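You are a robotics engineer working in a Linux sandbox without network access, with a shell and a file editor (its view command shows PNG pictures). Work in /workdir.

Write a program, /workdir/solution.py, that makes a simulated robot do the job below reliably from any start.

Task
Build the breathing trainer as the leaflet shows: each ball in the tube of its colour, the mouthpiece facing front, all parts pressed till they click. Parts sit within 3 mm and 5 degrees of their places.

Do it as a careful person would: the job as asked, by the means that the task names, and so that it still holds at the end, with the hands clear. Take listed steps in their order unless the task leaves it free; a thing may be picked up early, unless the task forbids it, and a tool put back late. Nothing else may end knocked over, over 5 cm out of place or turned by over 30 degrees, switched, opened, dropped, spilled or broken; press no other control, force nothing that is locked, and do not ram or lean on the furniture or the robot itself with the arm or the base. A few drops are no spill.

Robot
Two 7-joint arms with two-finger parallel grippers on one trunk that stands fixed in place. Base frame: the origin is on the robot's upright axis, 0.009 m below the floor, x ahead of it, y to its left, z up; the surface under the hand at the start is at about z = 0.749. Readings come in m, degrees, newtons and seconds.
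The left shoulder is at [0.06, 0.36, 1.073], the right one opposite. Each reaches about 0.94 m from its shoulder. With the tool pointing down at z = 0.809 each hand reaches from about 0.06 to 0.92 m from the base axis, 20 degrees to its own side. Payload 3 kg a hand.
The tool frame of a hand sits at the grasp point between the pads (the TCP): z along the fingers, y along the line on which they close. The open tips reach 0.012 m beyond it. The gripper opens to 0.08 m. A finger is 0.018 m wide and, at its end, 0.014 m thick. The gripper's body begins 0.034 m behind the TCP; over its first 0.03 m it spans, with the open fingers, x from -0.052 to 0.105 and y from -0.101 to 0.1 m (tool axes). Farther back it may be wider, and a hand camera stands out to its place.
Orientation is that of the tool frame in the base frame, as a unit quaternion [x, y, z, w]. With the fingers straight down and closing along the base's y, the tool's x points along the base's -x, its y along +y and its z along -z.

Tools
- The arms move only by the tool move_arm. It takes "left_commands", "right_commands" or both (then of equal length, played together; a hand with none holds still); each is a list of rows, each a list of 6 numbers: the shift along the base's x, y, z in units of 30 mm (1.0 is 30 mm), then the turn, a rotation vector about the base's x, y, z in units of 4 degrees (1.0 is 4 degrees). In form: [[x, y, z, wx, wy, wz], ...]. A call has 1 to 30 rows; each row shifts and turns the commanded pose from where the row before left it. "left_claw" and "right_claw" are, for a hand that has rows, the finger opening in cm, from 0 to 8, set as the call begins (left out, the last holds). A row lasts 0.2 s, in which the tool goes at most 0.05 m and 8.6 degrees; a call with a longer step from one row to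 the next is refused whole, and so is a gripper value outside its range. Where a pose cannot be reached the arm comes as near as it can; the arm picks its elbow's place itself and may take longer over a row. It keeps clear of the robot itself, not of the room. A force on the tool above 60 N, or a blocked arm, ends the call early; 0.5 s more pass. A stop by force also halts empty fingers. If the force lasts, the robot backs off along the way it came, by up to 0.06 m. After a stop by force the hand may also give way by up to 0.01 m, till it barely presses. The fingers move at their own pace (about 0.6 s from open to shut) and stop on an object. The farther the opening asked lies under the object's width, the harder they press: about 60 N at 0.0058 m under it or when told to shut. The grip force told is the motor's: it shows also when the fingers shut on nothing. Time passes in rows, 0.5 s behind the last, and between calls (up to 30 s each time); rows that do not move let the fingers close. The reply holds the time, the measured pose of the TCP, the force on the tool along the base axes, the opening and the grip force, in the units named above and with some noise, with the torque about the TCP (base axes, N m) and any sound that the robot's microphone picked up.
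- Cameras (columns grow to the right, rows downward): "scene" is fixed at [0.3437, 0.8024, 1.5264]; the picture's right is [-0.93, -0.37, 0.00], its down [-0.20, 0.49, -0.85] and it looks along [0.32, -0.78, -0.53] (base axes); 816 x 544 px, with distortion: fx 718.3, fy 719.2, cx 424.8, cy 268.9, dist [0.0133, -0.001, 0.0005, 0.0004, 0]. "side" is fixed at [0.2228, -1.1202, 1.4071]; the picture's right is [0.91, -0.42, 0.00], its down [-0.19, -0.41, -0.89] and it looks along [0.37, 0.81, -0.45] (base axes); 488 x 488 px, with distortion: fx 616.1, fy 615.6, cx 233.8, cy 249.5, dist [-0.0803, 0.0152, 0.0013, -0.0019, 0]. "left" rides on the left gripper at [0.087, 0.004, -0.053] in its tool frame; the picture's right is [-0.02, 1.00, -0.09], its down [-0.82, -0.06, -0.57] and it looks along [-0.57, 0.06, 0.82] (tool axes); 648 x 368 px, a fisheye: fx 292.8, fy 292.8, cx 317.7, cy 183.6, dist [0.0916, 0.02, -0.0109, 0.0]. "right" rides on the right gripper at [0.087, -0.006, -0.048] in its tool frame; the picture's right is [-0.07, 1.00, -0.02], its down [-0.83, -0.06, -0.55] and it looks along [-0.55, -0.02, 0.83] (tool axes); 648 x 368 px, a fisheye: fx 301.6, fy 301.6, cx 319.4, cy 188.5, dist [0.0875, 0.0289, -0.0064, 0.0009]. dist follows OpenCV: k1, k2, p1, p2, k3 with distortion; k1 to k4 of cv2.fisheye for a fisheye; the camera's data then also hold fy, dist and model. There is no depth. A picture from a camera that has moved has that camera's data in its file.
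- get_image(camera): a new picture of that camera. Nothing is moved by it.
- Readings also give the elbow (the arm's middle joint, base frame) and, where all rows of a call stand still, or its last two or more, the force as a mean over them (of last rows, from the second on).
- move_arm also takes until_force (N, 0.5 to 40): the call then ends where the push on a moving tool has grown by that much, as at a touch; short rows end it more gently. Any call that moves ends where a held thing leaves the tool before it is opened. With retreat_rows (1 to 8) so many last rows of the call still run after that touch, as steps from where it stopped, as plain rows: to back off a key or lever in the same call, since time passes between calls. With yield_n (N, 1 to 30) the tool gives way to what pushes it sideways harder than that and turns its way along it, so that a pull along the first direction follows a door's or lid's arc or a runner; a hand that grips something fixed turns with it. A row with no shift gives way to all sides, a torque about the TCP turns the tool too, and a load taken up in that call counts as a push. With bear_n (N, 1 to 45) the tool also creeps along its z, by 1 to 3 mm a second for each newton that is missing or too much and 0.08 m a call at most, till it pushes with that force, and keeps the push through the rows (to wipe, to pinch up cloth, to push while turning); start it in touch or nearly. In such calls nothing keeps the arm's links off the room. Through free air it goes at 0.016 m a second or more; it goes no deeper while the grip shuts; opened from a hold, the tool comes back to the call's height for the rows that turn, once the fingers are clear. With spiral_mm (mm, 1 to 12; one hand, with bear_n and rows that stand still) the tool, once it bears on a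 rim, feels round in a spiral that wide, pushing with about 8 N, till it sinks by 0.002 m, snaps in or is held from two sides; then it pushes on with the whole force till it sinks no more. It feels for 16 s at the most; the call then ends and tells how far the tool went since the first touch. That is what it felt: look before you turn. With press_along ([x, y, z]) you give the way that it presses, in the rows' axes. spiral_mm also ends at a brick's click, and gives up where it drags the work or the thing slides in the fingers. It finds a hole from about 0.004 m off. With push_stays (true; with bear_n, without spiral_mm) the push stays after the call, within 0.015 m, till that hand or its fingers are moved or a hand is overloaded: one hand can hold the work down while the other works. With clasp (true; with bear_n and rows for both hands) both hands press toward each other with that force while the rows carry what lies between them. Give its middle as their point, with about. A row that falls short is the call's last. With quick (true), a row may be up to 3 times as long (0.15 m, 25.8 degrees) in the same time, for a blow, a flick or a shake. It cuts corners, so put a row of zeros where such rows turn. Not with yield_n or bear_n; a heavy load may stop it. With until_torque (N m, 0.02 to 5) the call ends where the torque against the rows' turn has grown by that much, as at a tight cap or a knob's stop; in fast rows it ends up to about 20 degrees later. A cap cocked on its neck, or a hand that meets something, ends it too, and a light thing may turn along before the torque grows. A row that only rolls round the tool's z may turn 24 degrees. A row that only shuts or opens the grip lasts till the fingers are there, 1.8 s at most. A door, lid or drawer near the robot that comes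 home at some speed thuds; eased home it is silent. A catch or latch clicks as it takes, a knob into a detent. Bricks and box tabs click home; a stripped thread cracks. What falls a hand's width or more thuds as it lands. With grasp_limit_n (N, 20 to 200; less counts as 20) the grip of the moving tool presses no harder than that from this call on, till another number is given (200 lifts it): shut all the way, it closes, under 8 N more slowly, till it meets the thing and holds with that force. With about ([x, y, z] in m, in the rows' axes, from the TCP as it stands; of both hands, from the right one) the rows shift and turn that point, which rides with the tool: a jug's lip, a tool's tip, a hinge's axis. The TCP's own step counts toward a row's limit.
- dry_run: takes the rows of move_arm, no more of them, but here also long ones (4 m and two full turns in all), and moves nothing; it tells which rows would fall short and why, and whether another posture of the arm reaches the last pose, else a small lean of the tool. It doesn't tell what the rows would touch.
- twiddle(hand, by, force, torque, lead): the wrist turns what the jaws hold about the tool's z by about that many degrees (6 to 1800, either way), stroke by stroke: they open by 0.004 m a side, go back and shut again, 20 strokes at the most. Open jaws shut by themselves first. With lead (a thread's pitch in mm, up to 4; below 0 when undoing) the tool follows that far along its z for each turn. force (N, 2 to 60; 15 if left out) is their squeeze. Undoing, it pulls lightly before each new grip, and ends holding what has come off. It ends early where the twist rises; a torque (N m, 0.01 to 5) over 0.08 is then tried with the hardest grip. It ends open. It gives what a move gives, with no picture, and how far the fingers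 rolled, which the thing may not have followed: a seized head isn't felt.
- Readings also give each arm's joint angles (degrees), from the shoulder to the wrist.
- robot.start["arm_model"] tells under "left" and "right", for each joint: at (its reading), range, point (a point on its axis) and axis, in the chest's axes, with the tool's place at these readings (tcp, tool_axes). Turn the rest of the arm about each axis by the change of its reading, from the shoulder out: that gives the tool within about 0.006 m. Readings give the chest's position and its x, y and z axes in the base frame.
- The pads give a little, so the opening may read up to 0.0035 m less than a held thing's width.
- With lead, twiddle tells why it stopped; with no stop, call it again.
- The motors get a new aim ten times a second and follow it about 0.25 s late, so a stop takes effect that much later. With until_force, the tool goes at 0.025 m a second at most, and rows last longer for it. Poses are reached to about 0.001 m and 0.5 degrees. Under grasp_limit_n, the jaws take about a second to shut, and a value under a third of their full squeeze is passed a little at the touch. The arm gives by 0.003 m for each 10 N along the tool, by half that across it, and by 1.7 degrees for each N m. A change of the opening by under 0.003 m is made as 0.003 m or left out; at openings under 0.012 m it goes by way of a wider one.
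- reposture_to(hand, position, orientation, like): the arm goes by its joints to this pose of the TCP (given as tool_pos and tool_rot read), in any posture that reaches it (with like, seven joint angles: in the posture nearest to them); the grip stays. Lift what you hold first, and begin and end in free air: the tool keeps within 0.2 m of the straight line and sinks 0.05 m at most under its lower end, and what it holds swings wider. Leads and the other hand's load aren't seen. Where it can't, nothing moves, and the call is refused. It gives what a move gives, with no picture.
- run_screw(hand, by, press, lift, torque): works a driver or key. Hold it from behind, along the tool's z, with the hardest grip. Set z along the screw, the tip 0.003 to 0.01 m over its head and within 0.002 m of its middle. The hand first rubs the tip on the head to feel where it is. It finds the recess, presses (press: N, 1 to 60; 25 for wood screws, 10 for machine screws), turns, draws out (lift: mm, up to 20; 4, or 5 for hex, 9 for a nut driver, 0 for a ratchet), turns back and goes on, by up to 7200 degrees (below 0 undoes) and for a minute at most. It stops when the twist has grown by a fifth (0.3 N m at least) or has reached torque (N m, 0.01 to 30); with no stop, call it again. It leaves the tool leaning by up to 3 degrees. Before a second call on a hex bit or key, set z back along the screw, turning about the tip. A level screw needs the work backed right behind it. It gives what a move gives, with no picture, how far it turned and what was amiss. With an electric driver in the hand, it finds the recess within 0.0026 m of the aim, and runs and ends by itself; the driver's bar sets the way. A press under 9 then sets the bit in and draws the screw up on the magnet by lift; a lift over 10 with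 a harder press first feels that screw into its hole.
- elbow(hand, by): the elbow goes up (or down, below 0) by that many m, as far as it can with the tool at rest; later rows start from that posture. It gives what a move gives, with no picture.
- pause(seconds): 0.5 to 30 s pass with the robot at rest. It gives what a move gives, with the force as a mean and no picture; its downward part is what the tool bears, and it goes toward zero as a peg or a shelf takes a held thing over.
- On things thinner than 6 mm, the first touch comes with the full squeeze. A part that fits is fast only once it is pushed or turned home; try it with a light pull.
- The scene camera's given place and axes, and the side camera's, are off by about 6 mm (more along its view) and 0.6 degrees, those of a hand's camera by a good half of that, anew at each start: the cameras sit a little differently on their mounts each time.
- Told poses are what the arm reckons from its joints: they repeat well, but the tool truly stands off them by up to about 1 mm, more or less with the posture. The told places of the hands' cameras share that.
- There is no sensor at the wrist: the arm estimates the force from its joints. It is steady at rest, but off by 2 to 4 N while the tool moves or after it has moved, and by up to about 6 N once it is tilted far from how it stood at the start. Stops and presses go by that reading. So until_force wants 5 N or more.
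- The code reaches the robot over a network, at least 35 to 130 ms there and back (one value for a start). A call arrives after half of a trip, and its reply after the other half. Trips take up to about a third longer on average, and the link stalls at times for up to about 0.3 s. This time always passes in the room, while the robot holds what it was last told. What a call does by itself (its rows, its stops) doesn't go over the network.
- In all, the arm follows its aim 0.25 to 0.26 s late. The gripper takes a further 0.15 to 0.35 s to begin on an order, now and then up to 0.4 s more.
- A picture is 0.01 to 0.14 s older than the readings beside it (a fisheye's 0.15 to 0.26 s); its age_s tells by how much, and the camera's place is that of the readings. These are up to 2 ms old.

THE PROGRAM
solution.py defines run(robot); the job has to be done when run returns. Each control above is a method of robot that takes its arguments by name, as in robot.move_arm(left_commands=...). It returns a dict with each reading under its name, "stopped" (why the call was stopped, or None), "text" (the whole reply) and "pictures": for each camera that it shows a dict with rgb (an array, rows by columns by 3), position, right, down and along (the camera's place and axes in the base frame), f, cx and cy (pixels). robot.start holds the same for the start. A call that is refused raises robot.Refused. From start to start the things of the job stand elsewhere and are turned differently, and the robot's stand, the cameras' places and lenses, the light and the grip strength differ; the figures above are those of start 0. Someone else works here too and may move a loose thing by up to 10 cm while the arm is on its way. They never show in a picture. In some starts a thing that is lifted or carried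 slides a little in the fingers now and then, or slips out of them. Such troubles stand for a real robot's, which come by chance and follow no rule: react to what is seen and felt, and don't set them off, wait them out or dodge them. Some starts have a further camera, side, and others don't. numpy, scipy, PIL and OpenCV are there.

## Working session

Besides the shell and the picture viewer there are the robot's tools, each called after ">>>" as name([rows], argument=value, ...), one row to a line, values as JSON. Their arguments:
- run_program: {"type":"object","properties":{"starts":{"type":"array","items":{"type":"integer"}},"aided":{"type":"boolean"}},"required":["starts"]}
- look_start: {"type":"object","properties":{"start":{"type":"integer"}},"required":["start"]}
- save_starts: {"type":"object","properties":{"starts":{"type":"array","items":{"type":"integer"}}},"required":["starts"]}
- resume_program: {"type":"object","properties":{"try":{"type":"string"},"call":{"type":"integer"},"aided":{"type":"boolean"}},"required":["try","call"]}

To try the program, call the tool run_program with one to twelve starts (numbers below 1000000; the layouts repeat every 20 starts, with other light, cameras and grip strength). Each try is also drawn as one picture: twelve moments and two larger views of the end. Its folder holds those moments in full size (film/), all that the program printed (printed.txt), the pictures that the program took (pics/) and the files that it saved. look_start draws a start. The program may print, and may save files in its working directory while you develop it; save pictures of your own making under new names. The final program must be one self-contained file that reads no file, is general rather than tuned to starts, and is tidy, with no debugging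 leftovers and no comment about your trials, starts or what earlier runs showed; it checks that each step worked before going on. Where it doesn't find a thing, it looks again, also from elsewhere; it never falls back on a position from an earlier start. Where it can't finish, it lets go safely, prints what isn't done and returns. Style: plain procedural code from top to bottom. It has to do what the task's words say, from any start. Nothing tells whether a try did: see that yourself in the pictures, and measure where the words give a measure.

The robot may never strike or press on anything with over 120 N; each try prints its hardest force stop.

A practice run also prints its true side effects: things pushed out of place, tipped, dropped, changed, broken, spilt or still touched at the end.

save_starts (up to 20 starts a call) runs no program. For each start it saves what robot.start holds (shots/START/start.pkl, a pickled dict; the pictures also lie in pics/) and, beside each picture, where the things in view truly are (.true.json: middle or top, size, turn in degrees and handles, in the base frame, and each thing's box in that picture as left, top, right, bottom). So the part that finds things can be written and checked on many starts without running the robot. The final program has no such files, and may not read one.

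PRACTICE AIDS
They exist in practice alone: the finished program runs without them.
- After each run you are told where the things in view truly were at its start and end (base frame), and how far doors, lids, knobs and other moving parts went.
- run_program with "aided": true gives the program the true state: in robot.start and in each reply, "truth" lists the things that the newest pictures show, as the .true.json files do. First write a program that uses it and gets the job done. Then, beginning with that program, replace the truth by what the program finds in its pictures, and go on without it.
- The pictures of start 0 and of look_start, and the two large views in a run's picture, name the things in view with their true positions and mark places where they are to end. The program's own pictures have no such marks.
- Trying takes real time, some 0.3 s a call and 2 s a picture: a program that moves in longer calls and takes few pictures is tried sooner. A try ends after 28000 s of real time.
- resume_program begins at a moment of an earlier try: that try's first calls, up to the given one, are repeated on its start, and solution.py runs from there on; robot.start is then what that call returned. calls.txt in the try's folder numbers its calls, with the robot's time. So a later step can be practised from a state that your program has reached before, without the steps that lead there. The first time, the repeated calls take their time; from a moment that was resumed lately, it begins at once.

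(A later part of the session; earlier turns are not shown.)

View /workdir/v/a.png

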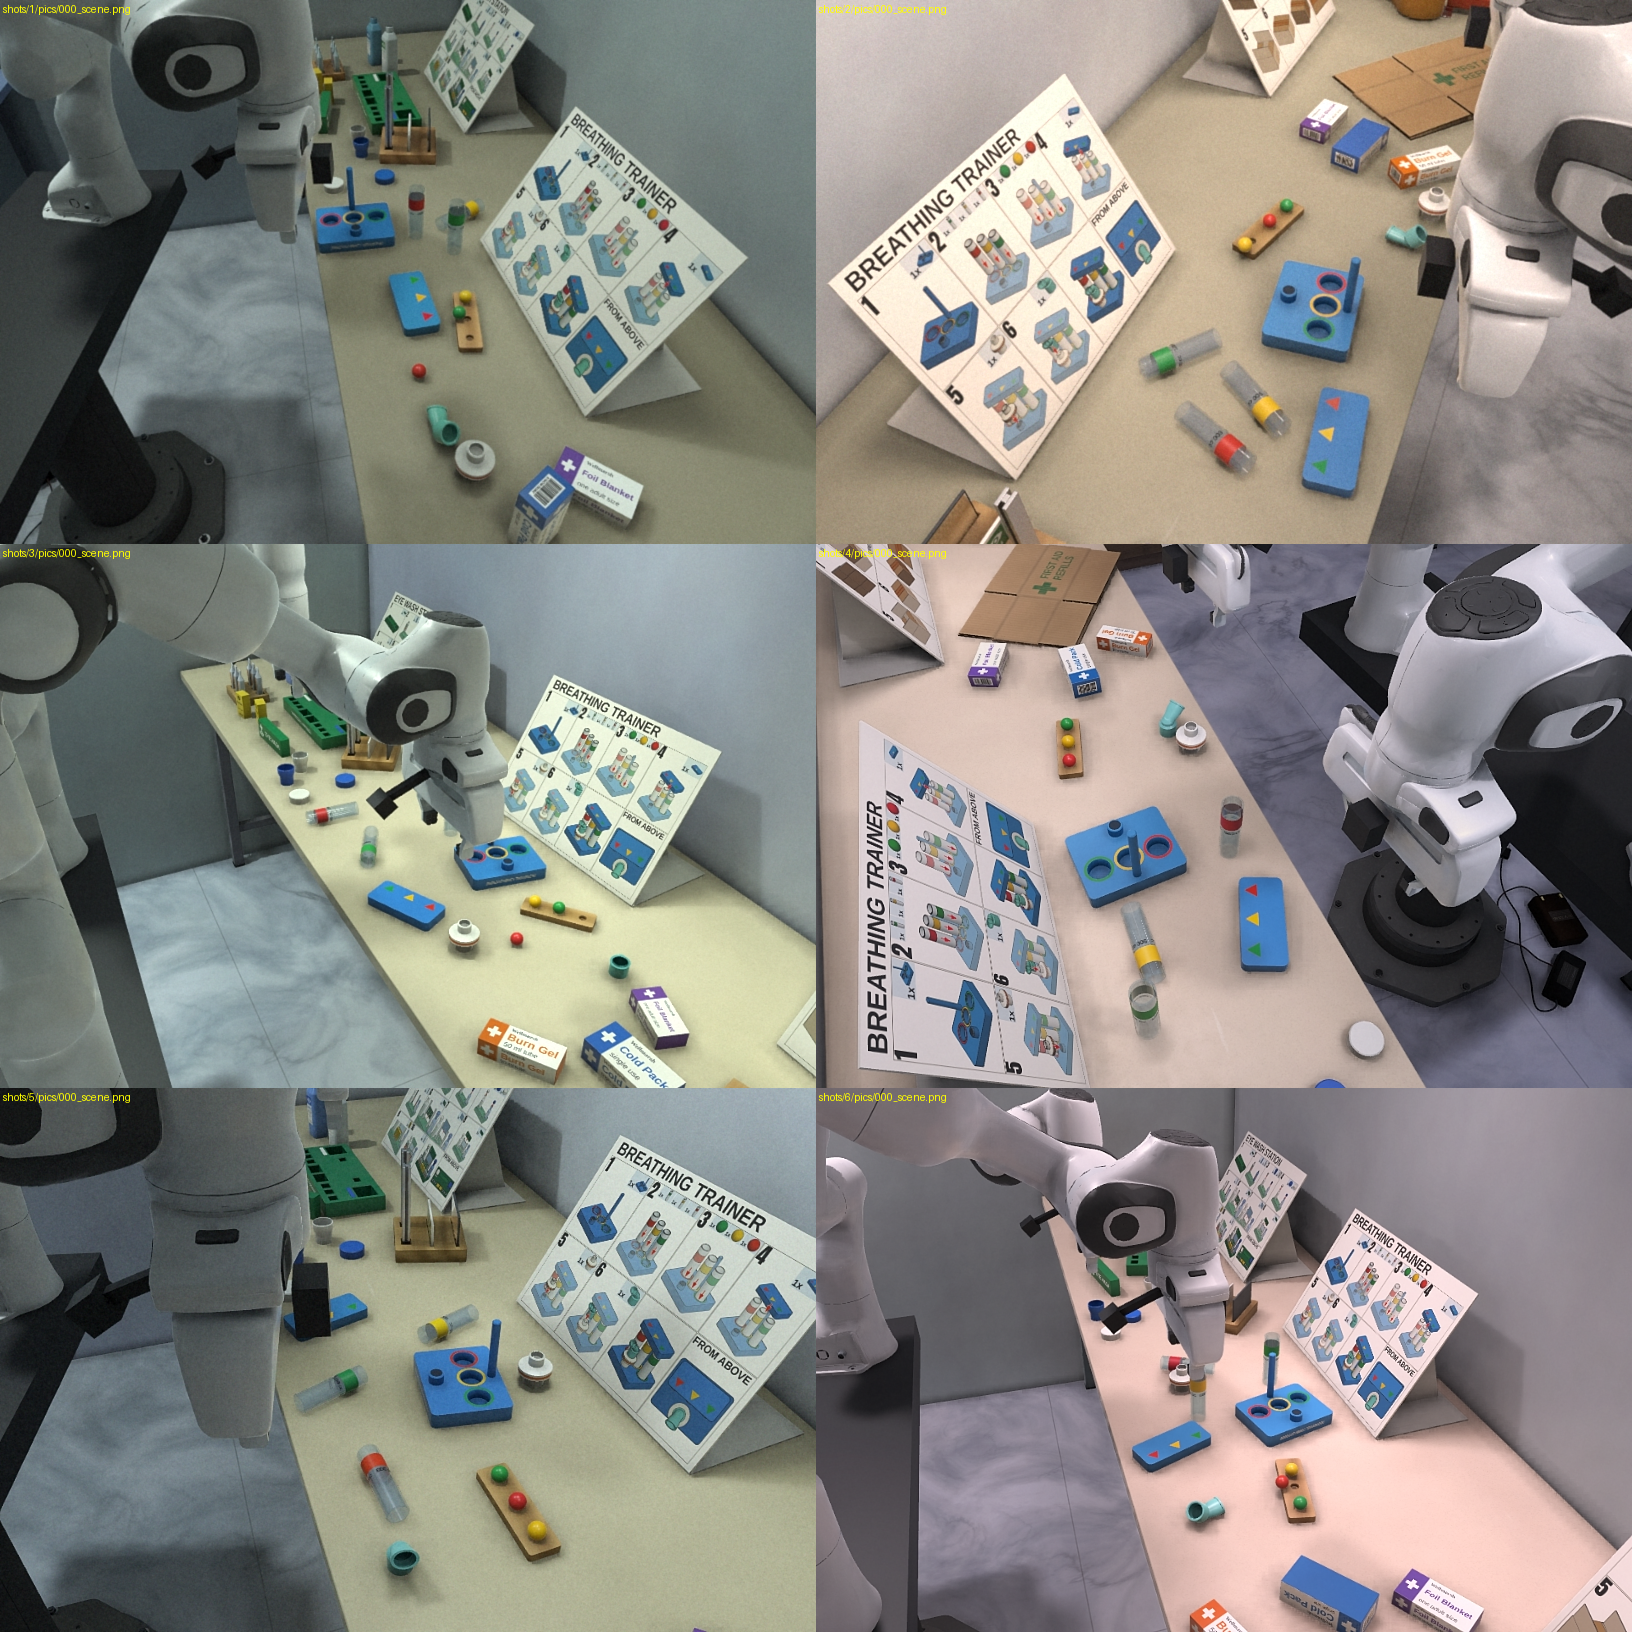

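View /workdir/v/b.png

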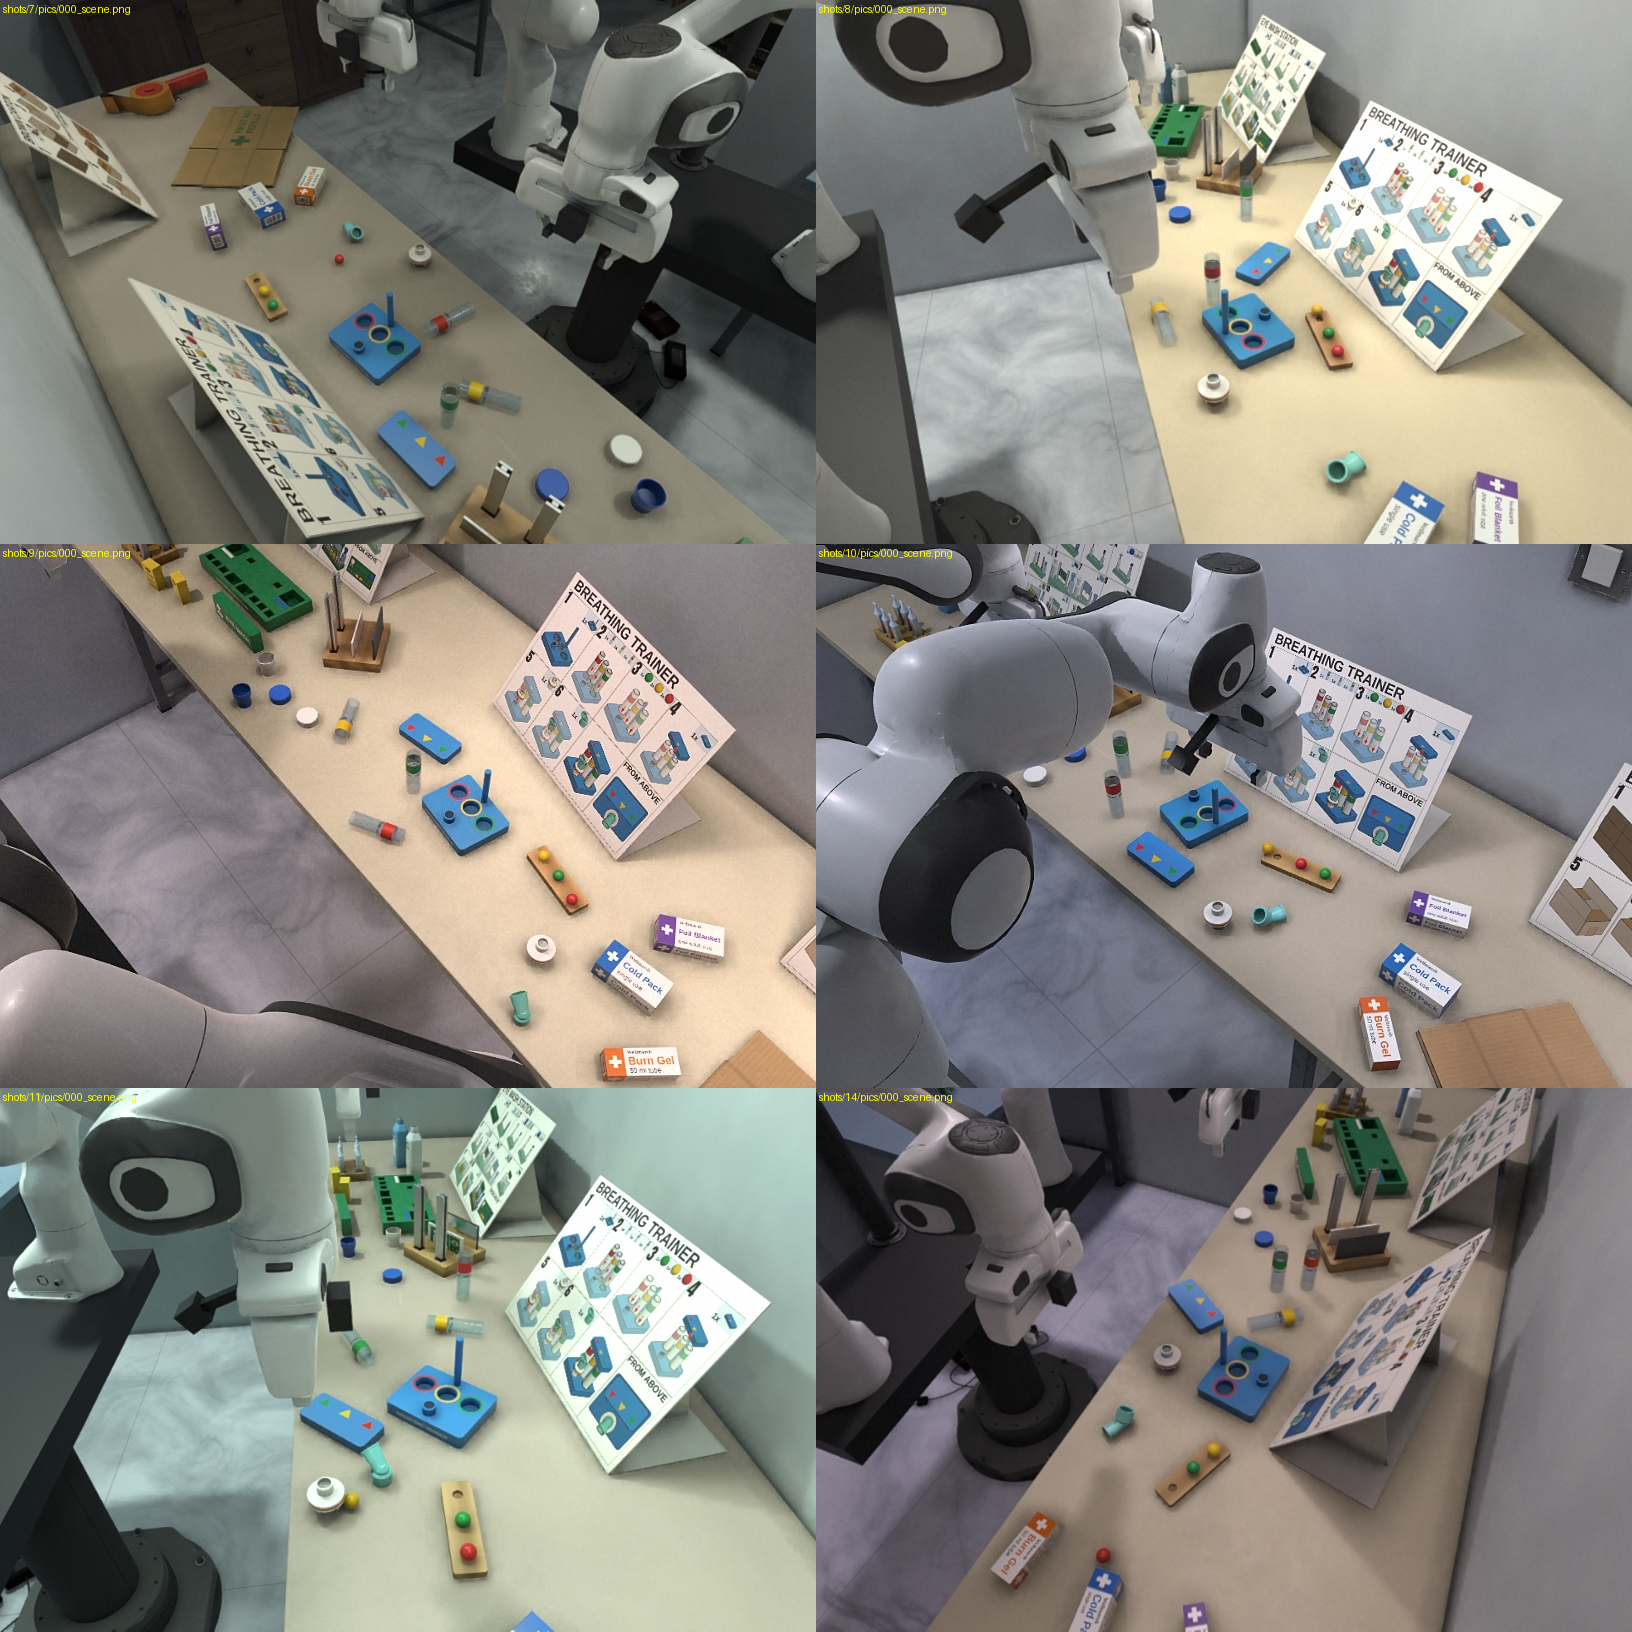

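```bash
cd /workdir; cat > dev/lib0.py <<'E'
import numpy as np, cv2, pickle, time
from scipy.spatial.transform import Rotation as Rot
S={}
def note(r):
    S['r']=r; return r
def pose(h):
    r=S['r']; T=np.eye(4); T[:3,:3]=Rot.from_quat(r[h+'_tool_rot']).as_matrix(); T[:3,3]=r[h+'_tool_pos']; return T
def mk(R,p):
    T=np.eye(4); T[:3,:3]=R; T[:3,3]=p; return T
def rz(a): return Rot.from_euler('z',a,degrees=True).as_matrix()
def ry(a): return Rot.from_euler('y',a,degrees=True).as_matrix()
def rx(a): return Rot.from_euler('x',a,degrees=True).as_matrix()
DOWN=np.diag([-1.,1,-1])
def ori(yaw,pitch=0): return rz(yaw)@ry(-pitch)@DOWN
def go(robot,h,T,claw=None,step=0.04,ang=7,**kw):
    A=pose(h); d=T[:3,3]-A[:3,3]; w=Rot.from_matrix(T[:3,:3]@A[:3,:3].T).as_rotvec(degrees=True)
    n=max(1,int(np.ceil(max(np.linalg.norm(d)/step,np.linalg.norm(w)/ang))))
    rows=[list(d/n/0.03)+list(w/n/4)]*n
    while rows:
        a={h+'_commands':rows[:30]}; rows=rows[30:]
        if claw is not None: a[h+'_claw']=claw
        r=note(robot.move_arm(**a,**kw))
        if r['stopped']: print('stopped',r['stopped']); break
    return r
def grip(robot,h,c,**kw):
    return note(robot.move_arm(**{h+'_commands':[[0]*6],h+'_claw':c},**kw))
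LOG=[]
def snap(robot,c,tag=''):
    r=robot.get_image(camera=c); LOG.append((tag,c,r)); return r
def view(robot,h,p,dist,yaw,pitch,tag=''):
    R=ori(yaw,pitch); cam=np.array([0.087,0,-0.05]); al=np.array([-0.42,0,0.907])
    T=mk(R,np.array(p)-R@(cam+al*dist))
    go(robot,h,T); e=pose(h)[:3,3]-T[:3,3]
    print(tag,yaw,pitch,'tcp',T[:3,3].round(3),'err',(e*1000).round(1),S['r'][h+'_joint angles'])
    return snap(robot,h,tag)
def truth(r,n):
    for t in r['truth'] if isinstance(r['truth'],list) else r['truth']['things']:
        if t['name']==n: return t
E
cat dev/lib0.py > solution.py; cat >> solution.py <<'E'
def run(robot):
    import os,sys
    print(os.getcwd(),os.listdir('.'),os.path.exists('/workdir/dev/lib0.py'),os.cpu_count(),sys.version)
    note(robot.start); print(robot.start['truth']); print([a for a in dir(robot)])
    h='right'
    r=go(robot,h,mk(ori(0),[0.55,-0.25,0.98])); print(r['text']); print(r.keys(), list(r['pictures']))
    r=snap(robot,h); print(r['text']); print(r.keys())
    r=robot.dry_run(right_commands=[[5,0,0,0,0,0],[10,0,0,0,0,0]]); print(r)
    r=robot.dry_run(right_commands=[[0,0,0,0,0,30],[0,0,0,0,0,30]]); print(r['text'])
    for yaw,pitch in [(0,-25),(0,0),(45,0),(90,0),(-45,0),(-80,0)]:
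        view(robot,h,[0.763,-0.127,0.76],0.26 if pitch==0 else 0.24,yaw,pitch,'base')
    go(robot,h,mk(ori(0),[0.6,-0.27,0.95]))
    for yaw,pitch in [(0,-25),(0,0),(0,25),(45,25),(90,25),(90,45),(135,25),(180,10),(90,0),(0,0),(-45,20),(-90,10)]:
        view(robot,h,[0.63,-0.265,0.765],0.16,yaw,pitch,'mouth')
    pickle.dump(LOG,open('log.pkl','wb'))
E
```

```text
(no output)
```

>>> run_program(starts=[11], aided=true)

```text
start 11: the program ran to its end; ended at 45 s after 41 calls; force stops 0; side effects: none; picture: runs/002_start11/film.png
truly, at the start (base frame, m): trainer base middle [0.763, -0.127, 0.798], turned -42.0 degrees; red ball middle [0.755, -0.393, 0.76], turned -126.0 degrees; yellow ball middle [0.618, -0.296, 0.751], turned 95.0 degrees; green ball middle [0.757, -0.348, 0.76], turned -116.0 degrees; red banded tube middle [0.852, 0.195, 0.793], turned -90.0 degrees; yellow banded tube middle [0.817, 0.081, 0.755], turned -19.0 degrees; green banded tube middle [0.634, 0.046, 0.755], turned 111.0 degrees; trainer top middle [0.606, -0.147, 0.749], turned 138.0 degrees; breath filter middle [0.586, -0.294, 0.764], turned 147.0 degrees; mouthpiece middle [0.655, -0.25, 0.766], turned -146.0 degrees; ball holder middle [0.757, -0.348, 0.746], turned -92.0 degrees; grooved post middle [0.824, 0.317, 0.83], turned -55.0 degrees; grooved post middle [0.783, 0.375, 0.83], turned -55.0 degrees; burn gel box middle [0.614, -0.553, 0.757], turned -79.0 degrees; blue dust cap middle [0.716, 0.289, 0.748], turned -63.0 degrees; white dust cap middle [0.563, 0.276, 0.748], turned -89.0 degrees
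truly, at the end (base frame, m): trainer base middle [0.763, -0.127, 0.798], turned -42.0 degrees; red ball middle [0.755, -0.393, 0.76], turned -126.0 degrees; yellow ball middle [0.618, -0.296, 0.751], turned 95.0 degrees; green ball middle [0.757, -0.348, 0.76], turned -116.0 degrees; red banded tube middle [0.852, 0.195, 0.793], turned -90.0 degrees; yellow banded tube middle [0.817, 0.081, 0.755], turned -19.0 degrees; green banded tube middle [0.634, 0.046, 0.755], turned 111.0 degrees; trainer top middle [0.606, -0.147, 0.749], turned 138.0 degrees; breath filter middle [0.586, -0.294, 0.764], turned 147.0 degrees; mouthpiece middle [0.655, -0.25, 0.766], turned -146.0 degrees; ball holder middle [0.757, -0.348, 0.746], turned -92.0 degrees; burn gel box middle [0.614, -0.553, 0.757], turned -79.0 degrees; grooved post middle [0.824, 0.317, 0.83], turned -55.0 degrees; grooved post middle [0.783, 0.375, 0.83], turned -55.0 degrees; cold pack box middle [0.773, -0.539, 0.759], turned -145.0 degrees; blue dust cap middle [0.716, 0.289, 0.748], turned -63.0 degrees
.746, 0.913]}, {'name': 'ball holder', 'centre': [0.757, -0.348, 0.746], 'size': [0.137, 0.042, 0.012], 'yaw': -92.0, 'tilt': 0, 'foot_top_z': [0.74, 0.752]}, {'name': 'blue dust cap', 'centre': [0.716, 0.289, 0.748], 'size': [0.043, 0.043, 0.015], 'yaw': -63.0, 'tilt': 0, 'foot_top_z': [0.74, 0.755]}, {'name': 'white dust cap', 'centre': [0.563, 0.276, 0.748], 'size': [0.043, 0.043, 0.015], 'yaw': -89.0, 'tilt': 0, 'foot_top_z': [0.74, 0.755]}, {'name': 'blue eye cup', 'centre': [0.624, 0.409, 0.759], 'size': [0.036, 0.036, 0.038], 'yaw': -69.0, 'tilt': 0, 'foot_top_z': [0.74, 0.778]}], 'pictures': {}}
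every row is in reach
base 0 -25 tcp [ 0.821 -0.127  0.918] err [-59.6 -26.9  13.5] [13.3, 66.9, 5.0, 30.5, 0.9, 101.4, 15.6]
base 0 0 tcp [ 0.741 -0.127  0.946] err [-0.3 -0.4 -0.9] [16.1, 37.8, 3.6, 82.1, -2.6, 60.6, 20.6]
base 45 0 tcp [ 0.747 -0.143  0.946] err [ 0.3  0.1 -0.1] [9.1, 38.3, 11.1, 82.0, -7.8, 60.3, -23.7]
base 90 0 tcp [ 0.763 -0.149  0.946] err [0.1 0.3 0.2] [3.6, 42.0, 18.2, 77.1, -13.4, 63.0, -66.6]
base -45 0 tcp [ 0.747 -0.111  0.946] err [-0.6  0.8 -0.3] [23.0, 39.8, -4.1, 78.8, 3.3, 61.4, 63.4]
base -80 0 tcp [ 0.759 -0.105  0.946] err [0.6 0.3 0.8] [27.0, 43.4, -10.1, 72.9, 7.6, 64.5, 96.6]
mouth 0 -25 tcp [ 0.688 -0.265  0.843] err [-0.3 -0.1  0.5] [8.6, 46.5, -1.3, 80.2, 4.5, 78.5, 5.4]
mouth 0 0 tcp [ 0.65  -0.265  0.86 ] err [ 0.9 -0.3 -0.8] [12.1, 25.7, -2.9, 117.0, 1.7, 37.2, 8.2]
mouth 0 25 tcp [ 0.608 -0.265  0.86 ] err [-0.1  0.2  0.6] [24.5, 19.7, -15.0, 140.8, -7.8, -4.5, 19.3]
mouth 45 25 tcp [ 0.614 -0.281  0.86 ] err [0.6 1.  0.4] [-46.2, 30.4, 46.8, 136.3, -26.0, 6.1, -26.4]
mouth 90 25 tcp [ 0.63  -0.287  0.86 ] err [ 0.2 -0.9 -0.5] [-60.9, 50.6, 63.4, 121.3, -31.2, 38.8, -71.7]
mouth 90 45 tcp [ 0.63  -0.318  0.846] err [ 0.2 -0.3 -0.7] [-71.5, 67.0, 67.2, 119.0, -24.1, 41.7, -86.6]
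mouth 135 25 tcp [ 0.646 -0.281  0.86 ] err [-0.7 -0.2  0. ] [-52.4, 61.7, 66.7, 101.9, -37.3, 69.7, -108.3]
mouth 180 10 tcp [ 0.627 -0.265  0.862] err [-0.6  0.1  0.7] [-51.4, 57.2, 69.8, 110.1, -55.3, 69.8, -137.1]
mouth 90 0 tcp [ 0.63  -0.245  0.86 ] err [ 0.6  0.2 -0.1] [-44.7, 42.9, 58.7, 117.1, -49.8, 49.5, -46.3]
mouth 0 0 tcp [ 0.65  -0.265  0.86 ] err [-0.1  0.3 -0.5] [-34.2, 35.6, 45.0, 115.1, -36.1, 44.0, 32.2]
mouth -45 20 tcp [ 0.62  -0.255  0.861] err [ 1.  -0.3  0.2] [-13.3, 23.0, 25.2, 126.0, -53.7, 32.7, 100.5]
mouth -90 10 tcp [ 0.63  -0.268  0.862] err [ 0.4 -0.4 -0.4] [-3.7, 24.5, 14.8, 119.0, -24.7, 41.7, 119.1]
```

```bash
cd /workdir; ls runs/002_start11 runs/002_start11/pics; cut -c1-420 runs/002_start11/printed.txt | head -50; head -5 runs/002_start11/calls.txt | cut -c1-300
```

```text
runs/002_start11:
calls.txt
film
film.png
log.pkl
pics
printed.txt
solution.py

runs/002_start11/pics:
000_left.json
000_left.png
000_right.json
000_right.png
000_scene.json
000_scene.png
000_side.json
000_side.png
002_right.json
002_right.png
006_right.json
006_right.png
009_right.json
009_right.png
011_right.json
011_right.png
013_right.json
013_right.png
016_right.json
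016_right.png
018_right.json
018_right.png
022_right.json
022_right.png
024_right.json
024_right.png
026_right.json
026_right.png
029_right.json
029_right.png
031_right.json
031_right.png
033_right.json
033_right.png
036_right.json
036_right.png
038_right.json
038_right.png
041_right.json
041_right.png
043_right.json
043_right.png
046_right.json
046_right.png
048_right.json
048_right.png
/workdir/runs/002_start11 ['.link', 'solution.py', 'printed.txt', 'pics'] True 2 3.13.15 (main, Aug  5 2026, 12:25:43) [GCC 15.3.0]
[{'name': 'trainer base', 'centre': [0.763, -0.127, 0.798], 'size': [0.14, 0.112, 0.115], 'yaw': -42.0, 'tilt': 0, 'foot_top_z': [0.74, 0.855]}, {'name': 'red ball', 'centre': [0.755, -0.393, 0.76], 'size': [0.021, 0.021, 0.021], 'yaw': -126.0, 'tilt': 0, 'foot_top_z': [0.749, 0.77]}, {'name': 'yellow ball', 'centre': [0.618, -0.296, 0.751], 'size': [0.021, 0.021, 0.021], 'yaw': 95.0, 'tilt': 61, 'foot_top_z': [0.736
['Refused', '__class__', '__copy__', '__deepcopy__', '__delattr__', '__dict__', '__dir__', '__doc__', '__eq__', '__firstlineno__', '__format__', '__ge__', '__getattr__', '__getattribute__', '__getstate__', '__gt__', '__hash__', '__init__', '__init_subclass__', '__le__', '__lt__', '__module__', '__ne__', '__new__', '__reduce__', '__reduce_ex__', '__repr__', '__setattr__', '__sizeof__', '__static_attributes__', '__str_
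time: 1.0
left_tool_pos: [0.6471, 0.2304, 1.0807]
left_tool_rot: [0.0, 1.0, 0.0, 0.0]
left_ft_force: [1.0, 0.3, -0.1]
left_ft_torque: [-0.03, 0.14, -0.06]
left_grip_width: 0.0799
left_grasp_force: 0.1
left_joint angles: [7.1, 8.8, 5.6, 105.9, -0.9, 65.4, 13.1]
left_elbow: [0.187, 0.3358, 1.373]
right_tool_pos: [0.5498, -0.2498, 0.9802]
right_tool_rot: [0.003, 1.0, -0.001, 0.0]
right_ft_force: [0.8, 0.1, -0.2]
right_ft_torque: [-0.05, -0.05, -0.01]
right_grip_width: 0.0799
right_grasp_force: 0.0
right_joint angles: [9.1, -0.8, 3.6, 134.1, 0.0, 46.8, 13.0]
right_elbow: [0.1359, -0.343, 1.3898]
right joints allow a turn about the tool's z of: [100.0, -220.0]
chest position: [0.0001, -0.0002, 1.0728]
chest axes: [[1.0, 0.0, 0.0], [0.0, 1.0, 0.0001], [0.0, -0.0001, 1.0]]
dict_keys(['stopped', 'text', 'time', 'left_tool_pos', 'left_tool_rot', 'left_ft_force', 'left_ft_torque', 'left_grip_width', 'left_grasp_force', 'left_joint angles', 'left_elbow', 'right_tool_pos', 'right_tool_rot', 'right_ft_force', 'right_ft_torque', 'right_grip_width', 'right_grasp_force', 'right_joint angles', 'right_elbow', "right joints allow a turn about the tool's z of", 'chest position', 'chest axes', 'trut
taken
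dict_keys(['stopped', 'text', 'taken', 'truth', 'pictures'])
{'stopped': None, 'text': 'right hand would fall short: row 2 (row 2: the arm is stretched; short by 0.149 m and 0.0 degrees; no clear posture reaches the last pose from here)', 'right hand would fall short': 'row 2 (row 2: the arm is stretched; short by 0.149 m and 0.0 degrees; no clear posture reaches the last pose from here)', 'truth': [{'name': 'trainer base', 'centre': [0.763, -0.127, 0.798], 'size': [0.14, 0.11
every row is in reach
base 0 -25 tcp [ 0.821 -0.127  0.918] err [-59.6 -26.9  13.5] [13.3, 66.9, 5.0, 30.5, 0.9, 101.4, 15.6]
base 0 0 tcp [ 0.741 -0.127  0.946] err [-0.3 -0.4 -0.9] [16.1, 37.8, 3.6, 82.1, -2.6, 60.6, 20.6]
base 45 0 tcp [ 0.747 -0.143  0.946] err [ 0.3  0.1 -0.1] [9.1, 38.3, 11.1, 82.0, -7.8, 60.3, -23.7]
base 90 0 tcp [ 0.763 -0.149  0.946] err [0.1 0.3 0.2] [3.6, 42.0, 18.2, 77.1, -13.4, 63.0, -66.6]
base -45 0 tcp [ 0.747 -0.111  0.946] err [-0.6  0.8 -0.3] [23.0, 39.8, -4.1, 78.8, 3.3, 61.4, 63.4]
base -80 0 tcp [ 0.759 -0.105  0.946] err [0.6 0.3 0.8] [27.0, 43.4, -10.1, 72.9, 7.6, 64.5, 96.6]
mouth 0 -25 tcp [ 0.688 -0.265  0.843] err [-0.3 -0.1  0.5] [8.6, 46.5, -1.3, 80.2, 4.5, 78.5, 5.4]
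mouth 0 0 tcp [ 0.65  -0.265  0.86 ] err [ 0.9 -0.3 -0.8] [12.1, 25.7, -2.9, 117.0, 1.7, 37.2, 8.2]
mouth 0 25 tcp [ 0.608 -0.265  0.86 ] err [-0.1  0.2  0.6] [24.5, 19.7, -15.0, 140.8, -7.8, -4.5, 19.3]
mouth 45 25 tcp [ 0.614 -0.281  0.86 ] err [0.6 1.  0.4] [-46.2, 30.4, 46.8, 136.3, -26.0, 6.1, -26.4]
mouth 90 25 tcp [ 0.63  -0.287  0.86 ] err [ 0.2 -0.9 -0.5] [-60.9, 50.6, 63.4, 121.3, -31.2, 38.8, -71.7]
mouth 90 45 tcp [ 0.63  -0.318  0.846] err [ 0.2 -0.3 -0.7] [-71.5, 67.0, 67.2, 119.0, -24.1, 41.7, -86.6]
mouth 135 25 tcp [ 0.646 -0.281  0.86 ] err [-0.7 -0.2  0. ] [-52.4, 61.7, 66.7, 101.9, -37.3, 69.7, -108.3]
mouth 180 10 tcp [ 0.627 -0.265  0.862] err [-0.6  0.1  0.7] [-51.4, 57.2, 69.8, 110.1, -55.3, 69.8, -137.1]
mouth 90 0 tcp [ 0.63  -0.245  0.86 ] err [ 0.6  0.2 -0.1] [-44.7, 42.9, 58.7, 117.1, -49.8, 49.5, -46.3]
mouth 0 0 tcp [ 0.65  -0.265  0.86 ] err [-0.1  0.3 -0.5] [-34.2, 35.6, 45.0, 115.1, -36.1, 44.0, 32.2]
mouth -45 20 tcp [ 0.62  -0.255  0.861] err [ 1.  -0.3  0.2] [-13.3, 23.0, 25.2, 126.0, -53.7, 32.7, 100.5]
mouth -90 10 tcp [ 0.63  -0.268  0.862] err [ 0.4 -0.4 -0.4] [-3.7, 24.5, 14.8, 119.0, -24.7, 41.7, 119.1]
1 1.0 s move_arm
2 1.1 s get_image
3 1.2 s dry_run
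4 1.2 s dry_run
5 4.1 s move_arm
```

View /workdir/runs/002_start11/film.png

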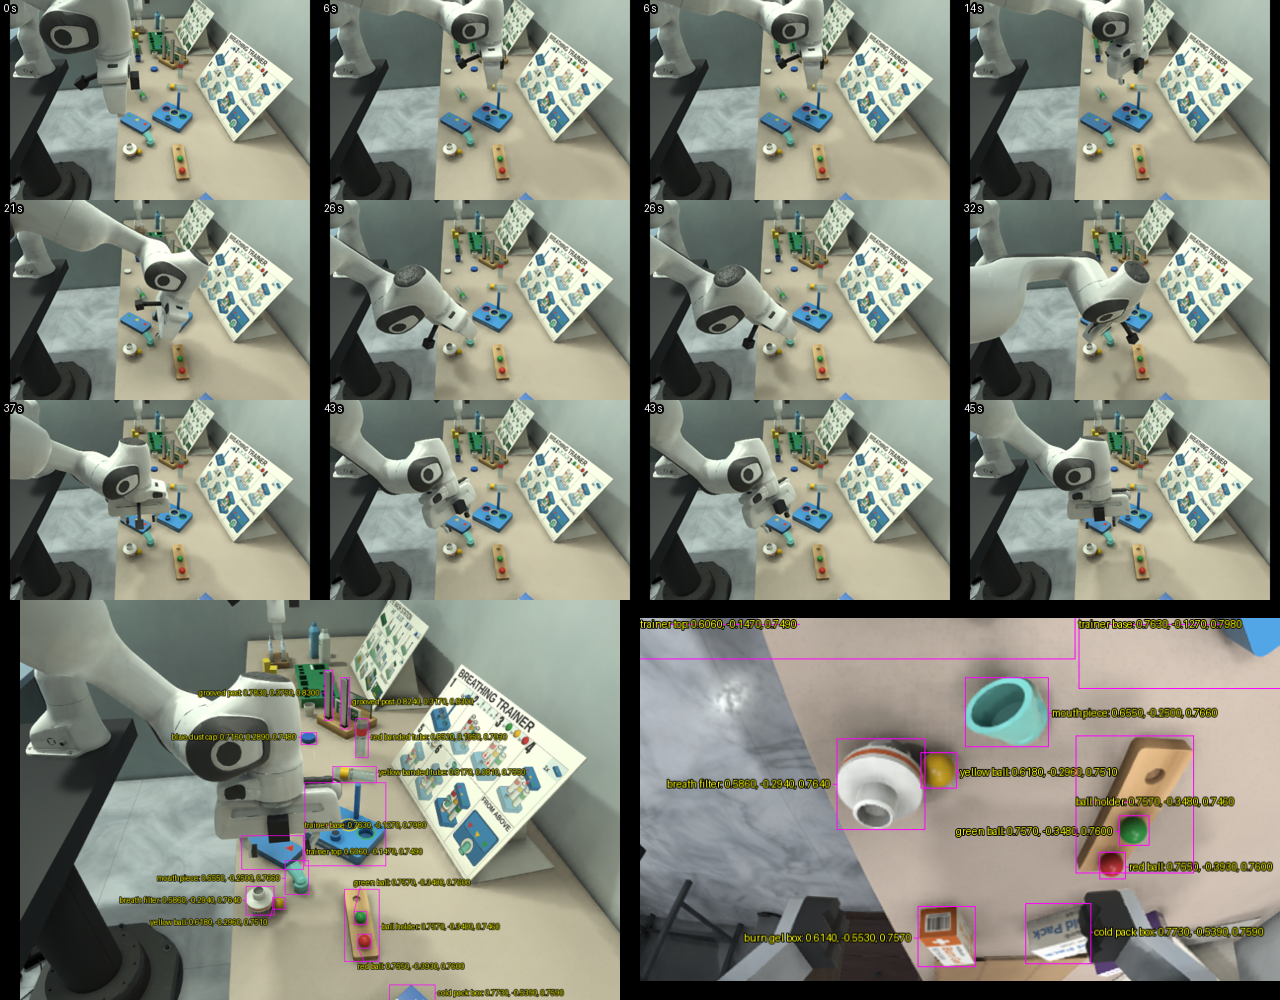

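```bash
cd /workdir; cat > dev/cam.py <<'E'
import numpy as np, cv2, json, pickle
from PIL import Image
def load(p):
    c=json.load(open(p[:-4]+'.json')); c={k:(np.array(v) if isinstance(v,list) else v) for k,v in c.items()}
    c['rgb']=np.array(Image.open(p).convert('RGB')); return c
def axes(c): return np.array([c['right'],c['down'],c['along']])
def project(c,P):
    Q=(np.asarray(P,float)-c['position'])@axes(c).T
    k=c['dist']
    if c['model']=='fisheye':
        r=np.hypot(Q[...,0],Q[...,1])+1e-12; t=np.arctan2(r,Q[...,2]); t2=t*t
        s=t*(1+t2*(k[0]+t2*(k[1]+t2*(k[2]+t2*k[3]))))/r
        x,y=Q[...,0]*s,Q[...,1]*s
    else:
        x0,y0=Q[...,0]/Q[...,2],Q[...,1]/Q[...,2]; r2=x0*x0+y0*y0; s=1+r2*(k[0]+r2*(k[1]+r2*k[4]))
        x=x0*s+2*k[2]*x0*y0+k[3]*(r2+2*x0*x0); y=y0*s+k[2]*(r2+2*y0*y0)+2*k[3]*x0*y0
    return np.stack([c['f']*x+c['cx'],c['fy']*y+c['cy']],-1)
def zoom(c,p,half,n=400,up=(0,0,1)):
    """virtual pinhole looking at p, half-width `half` m at p; returns image and projector"""
    p=np.array(p,float); z=p-c['position']; d=np.linalg.norm(z); z/=d
    x=np.cross(z,up); x/=np.linalg.norm(x); y=np.cross(z,x)
    g=(np.arange(n)-(n-1)/2)/(n/2)*half
    P=p+g[None,:,None]*x+g[:,None,None]*y
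    uv=project(c,P).astype(np.float32)
    im=cv2.remap(c['rgb'],uv[...,0],uv[...,1],cv2.INTER_CUBIC)
    def pr(Q):
        Q=np.asarray(Q)-c['position']; return np.stack([Q@x,Q@y],-1)/(Q@z)[...,None]*d/half*n/2+(n-1)/2
    return im,pr
def grid(ims,cols,out):
    H=max(i.shape[0] for i in ims);W=max(i.shape[1] for i in ims)
    M=np.zeros((H*((len(ims)+cols-1)//cols),W*cols,3),np.uint8)
    for k,i in enumerate(ims): M[k//cols*H:k//cols*H+i.shape[0],k%cols*W:k%cols*W+i.shape[1]]=i
    Image.fromarray(M).save(out)
E
cat > dev/t1.py <<'E'
from cam import *
L=pickle.load(open('runs/002_start11/log.pkl','rb'))
print(L[0][2]['taken'])
ims=[zoom(r['pictures'][c],[0.763,-0.127,0.78],0.1,450)[0] for t,c,r in L if t=='base']
grid(ims,3,'v/a.png')
ims=[zoom(r['pictures'][c],[0.655,-0.25,0.766],0.04,240)[0] for t,c,r in L if t=='mouth']
ims+=[zoom(r['pictures'][c],[0.586,-0.294,0.764],0.04,240)[0] for t,c,r in L if t=='mouth']
grid(ims,6,'v/b.png')
E
python3 dev/t1.py
```

```text
(no output)
```

View /workdir/v/a.png

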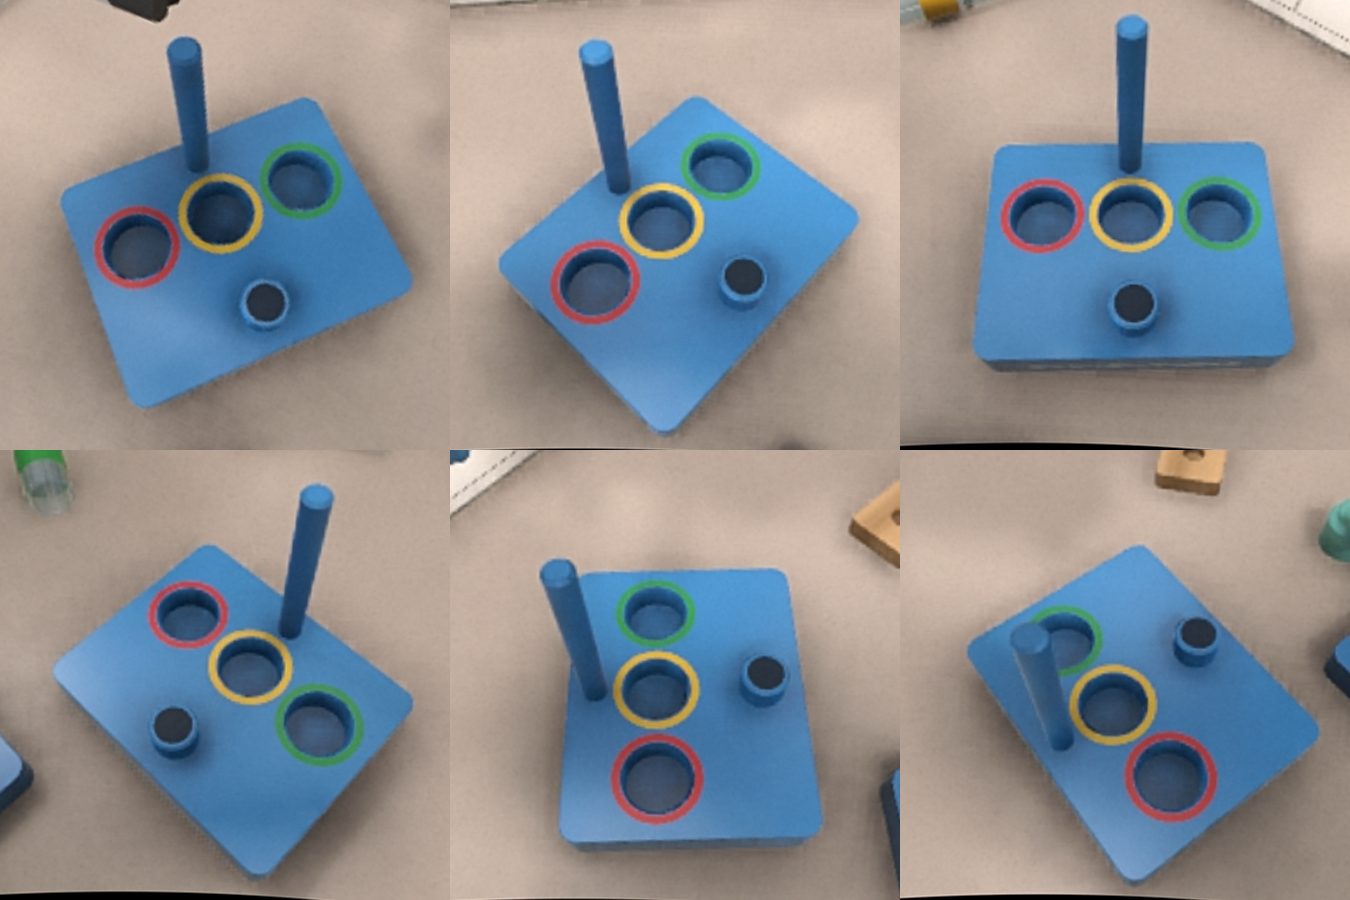

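View /workdir/v/b.png

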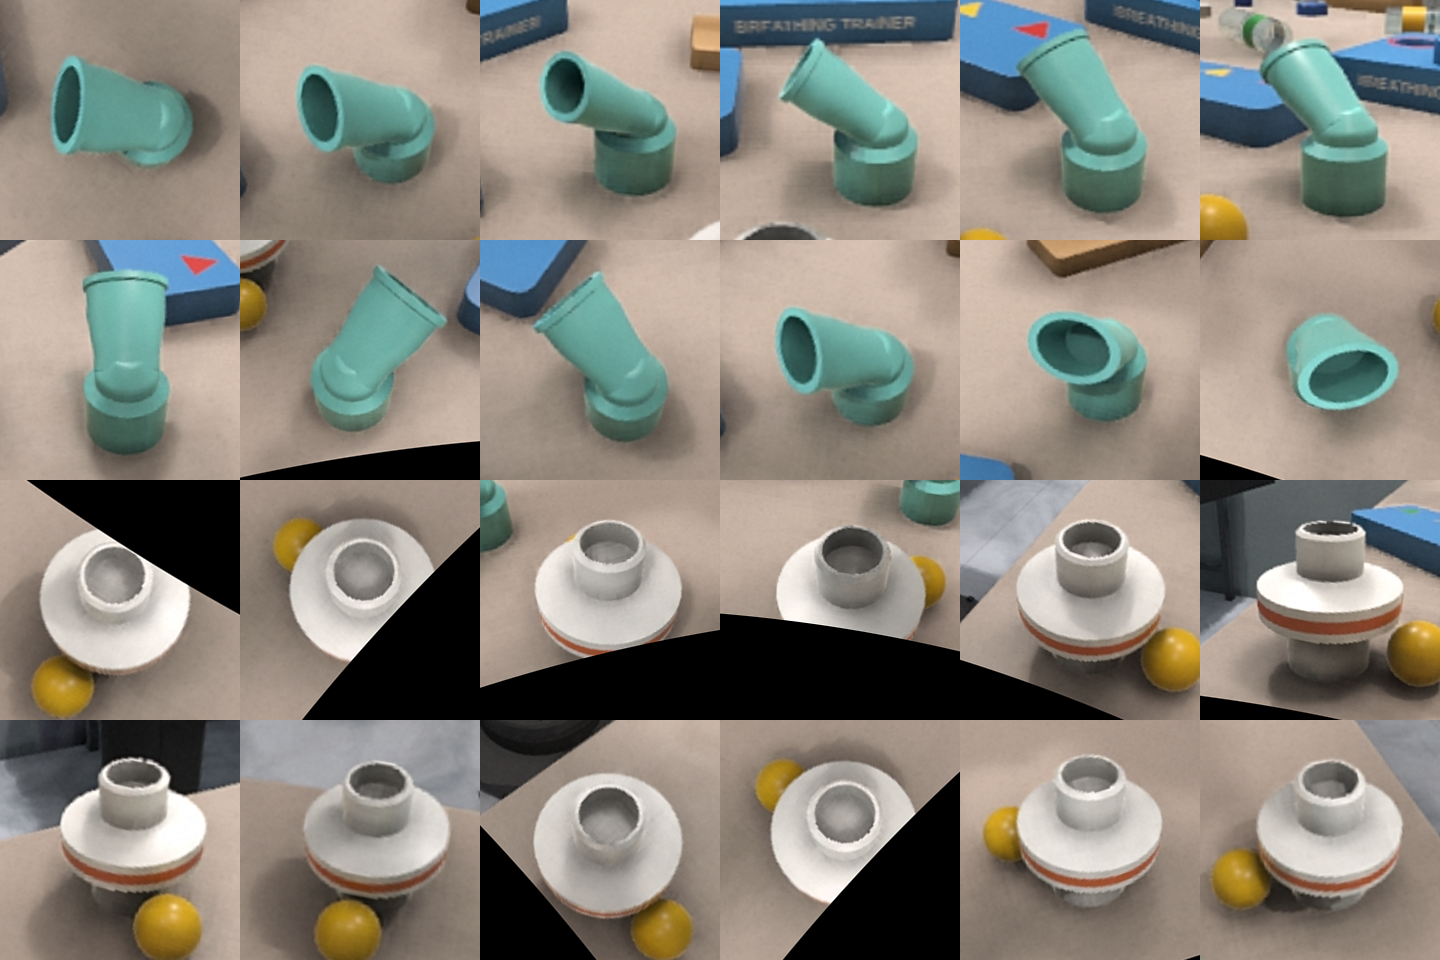

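```bash
cd /workdir; cat dev/lib0.py > solution.py; cat >> solution.py <<'E'
def run(robot):
    note(robot.start)
    h='left'
    for yaw,pitch in [(0,-25),(0,0),(-30,20),(-69,35),(-69,0),(20,-10),(80,0)]:
        view(robot,h,[0.634,0.046,0.755],0.16,yaw,pitch,'tube')
    go(robot,h,mk(ori(0),[0.65,0.15,0.98]))
    for yaw,pitch in [(0,10),(0,30),(0,45),(30,30)]:
        view(robot,h,[0.852,0.195,0.81],0.19,yaw,pitch,'stand')
    go(robot,h,mk(ori(0),[0.55,0.3,1.05]))
    h='right'
    view(robot,h,[0.98,-0.12,0.87],0.25,10,30,'leaf')
    go(robot,h,mk(ori(0),[0.6,-0.15,0.98]))
    for yaw,pitch in [(0,-25),(0,0),(48,30),(90,20),(0,0),(-42,20)]:
        view(robot,h,[0.606,-0.147,0.755],0.18,yaw,pitch,'top')
    go(robot,h,mk(ori(-42),[0.606,-0.147,0.82]))
    go(robot,h,mk(ori(-42),[0.606,-0.147,0.755]),step=0.015)
    snap(robot,h,'open')
    r=grip(robot,h,0); print(r['right_grip_width'],r['right_grasp_force'],r['right_ft_force'])
    snap(robot,h,'shut')
    go(robot,h,mk(ori(-42),[0.606,-0.147,0.95]))
    r=go(robot,h,mk(ori(60,70),[0.55,-0.1,1.05])); print(r['text'])
    for yaw,pitch in [(-70,40),(-90,60),(-110,75),(-120,85),(-140,70),(-120,55)]:
        view(robot,'left',[0.55,-0.1,1.05],0.17,yaw,pitch,'under')
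    for yaw,pitch in [(-120,85),(-70,65),(-30,65),(-30,0),(-100,0)]:
        view(robot,'left',[0.52,-0.15,1.07],0.32,yaw,pitch,'hand')
    LOG.append(('pose','right',S['r']))
    pickle.dump(LOG,open('log.pkl','wb'))
E
```

```text
(no output)
```

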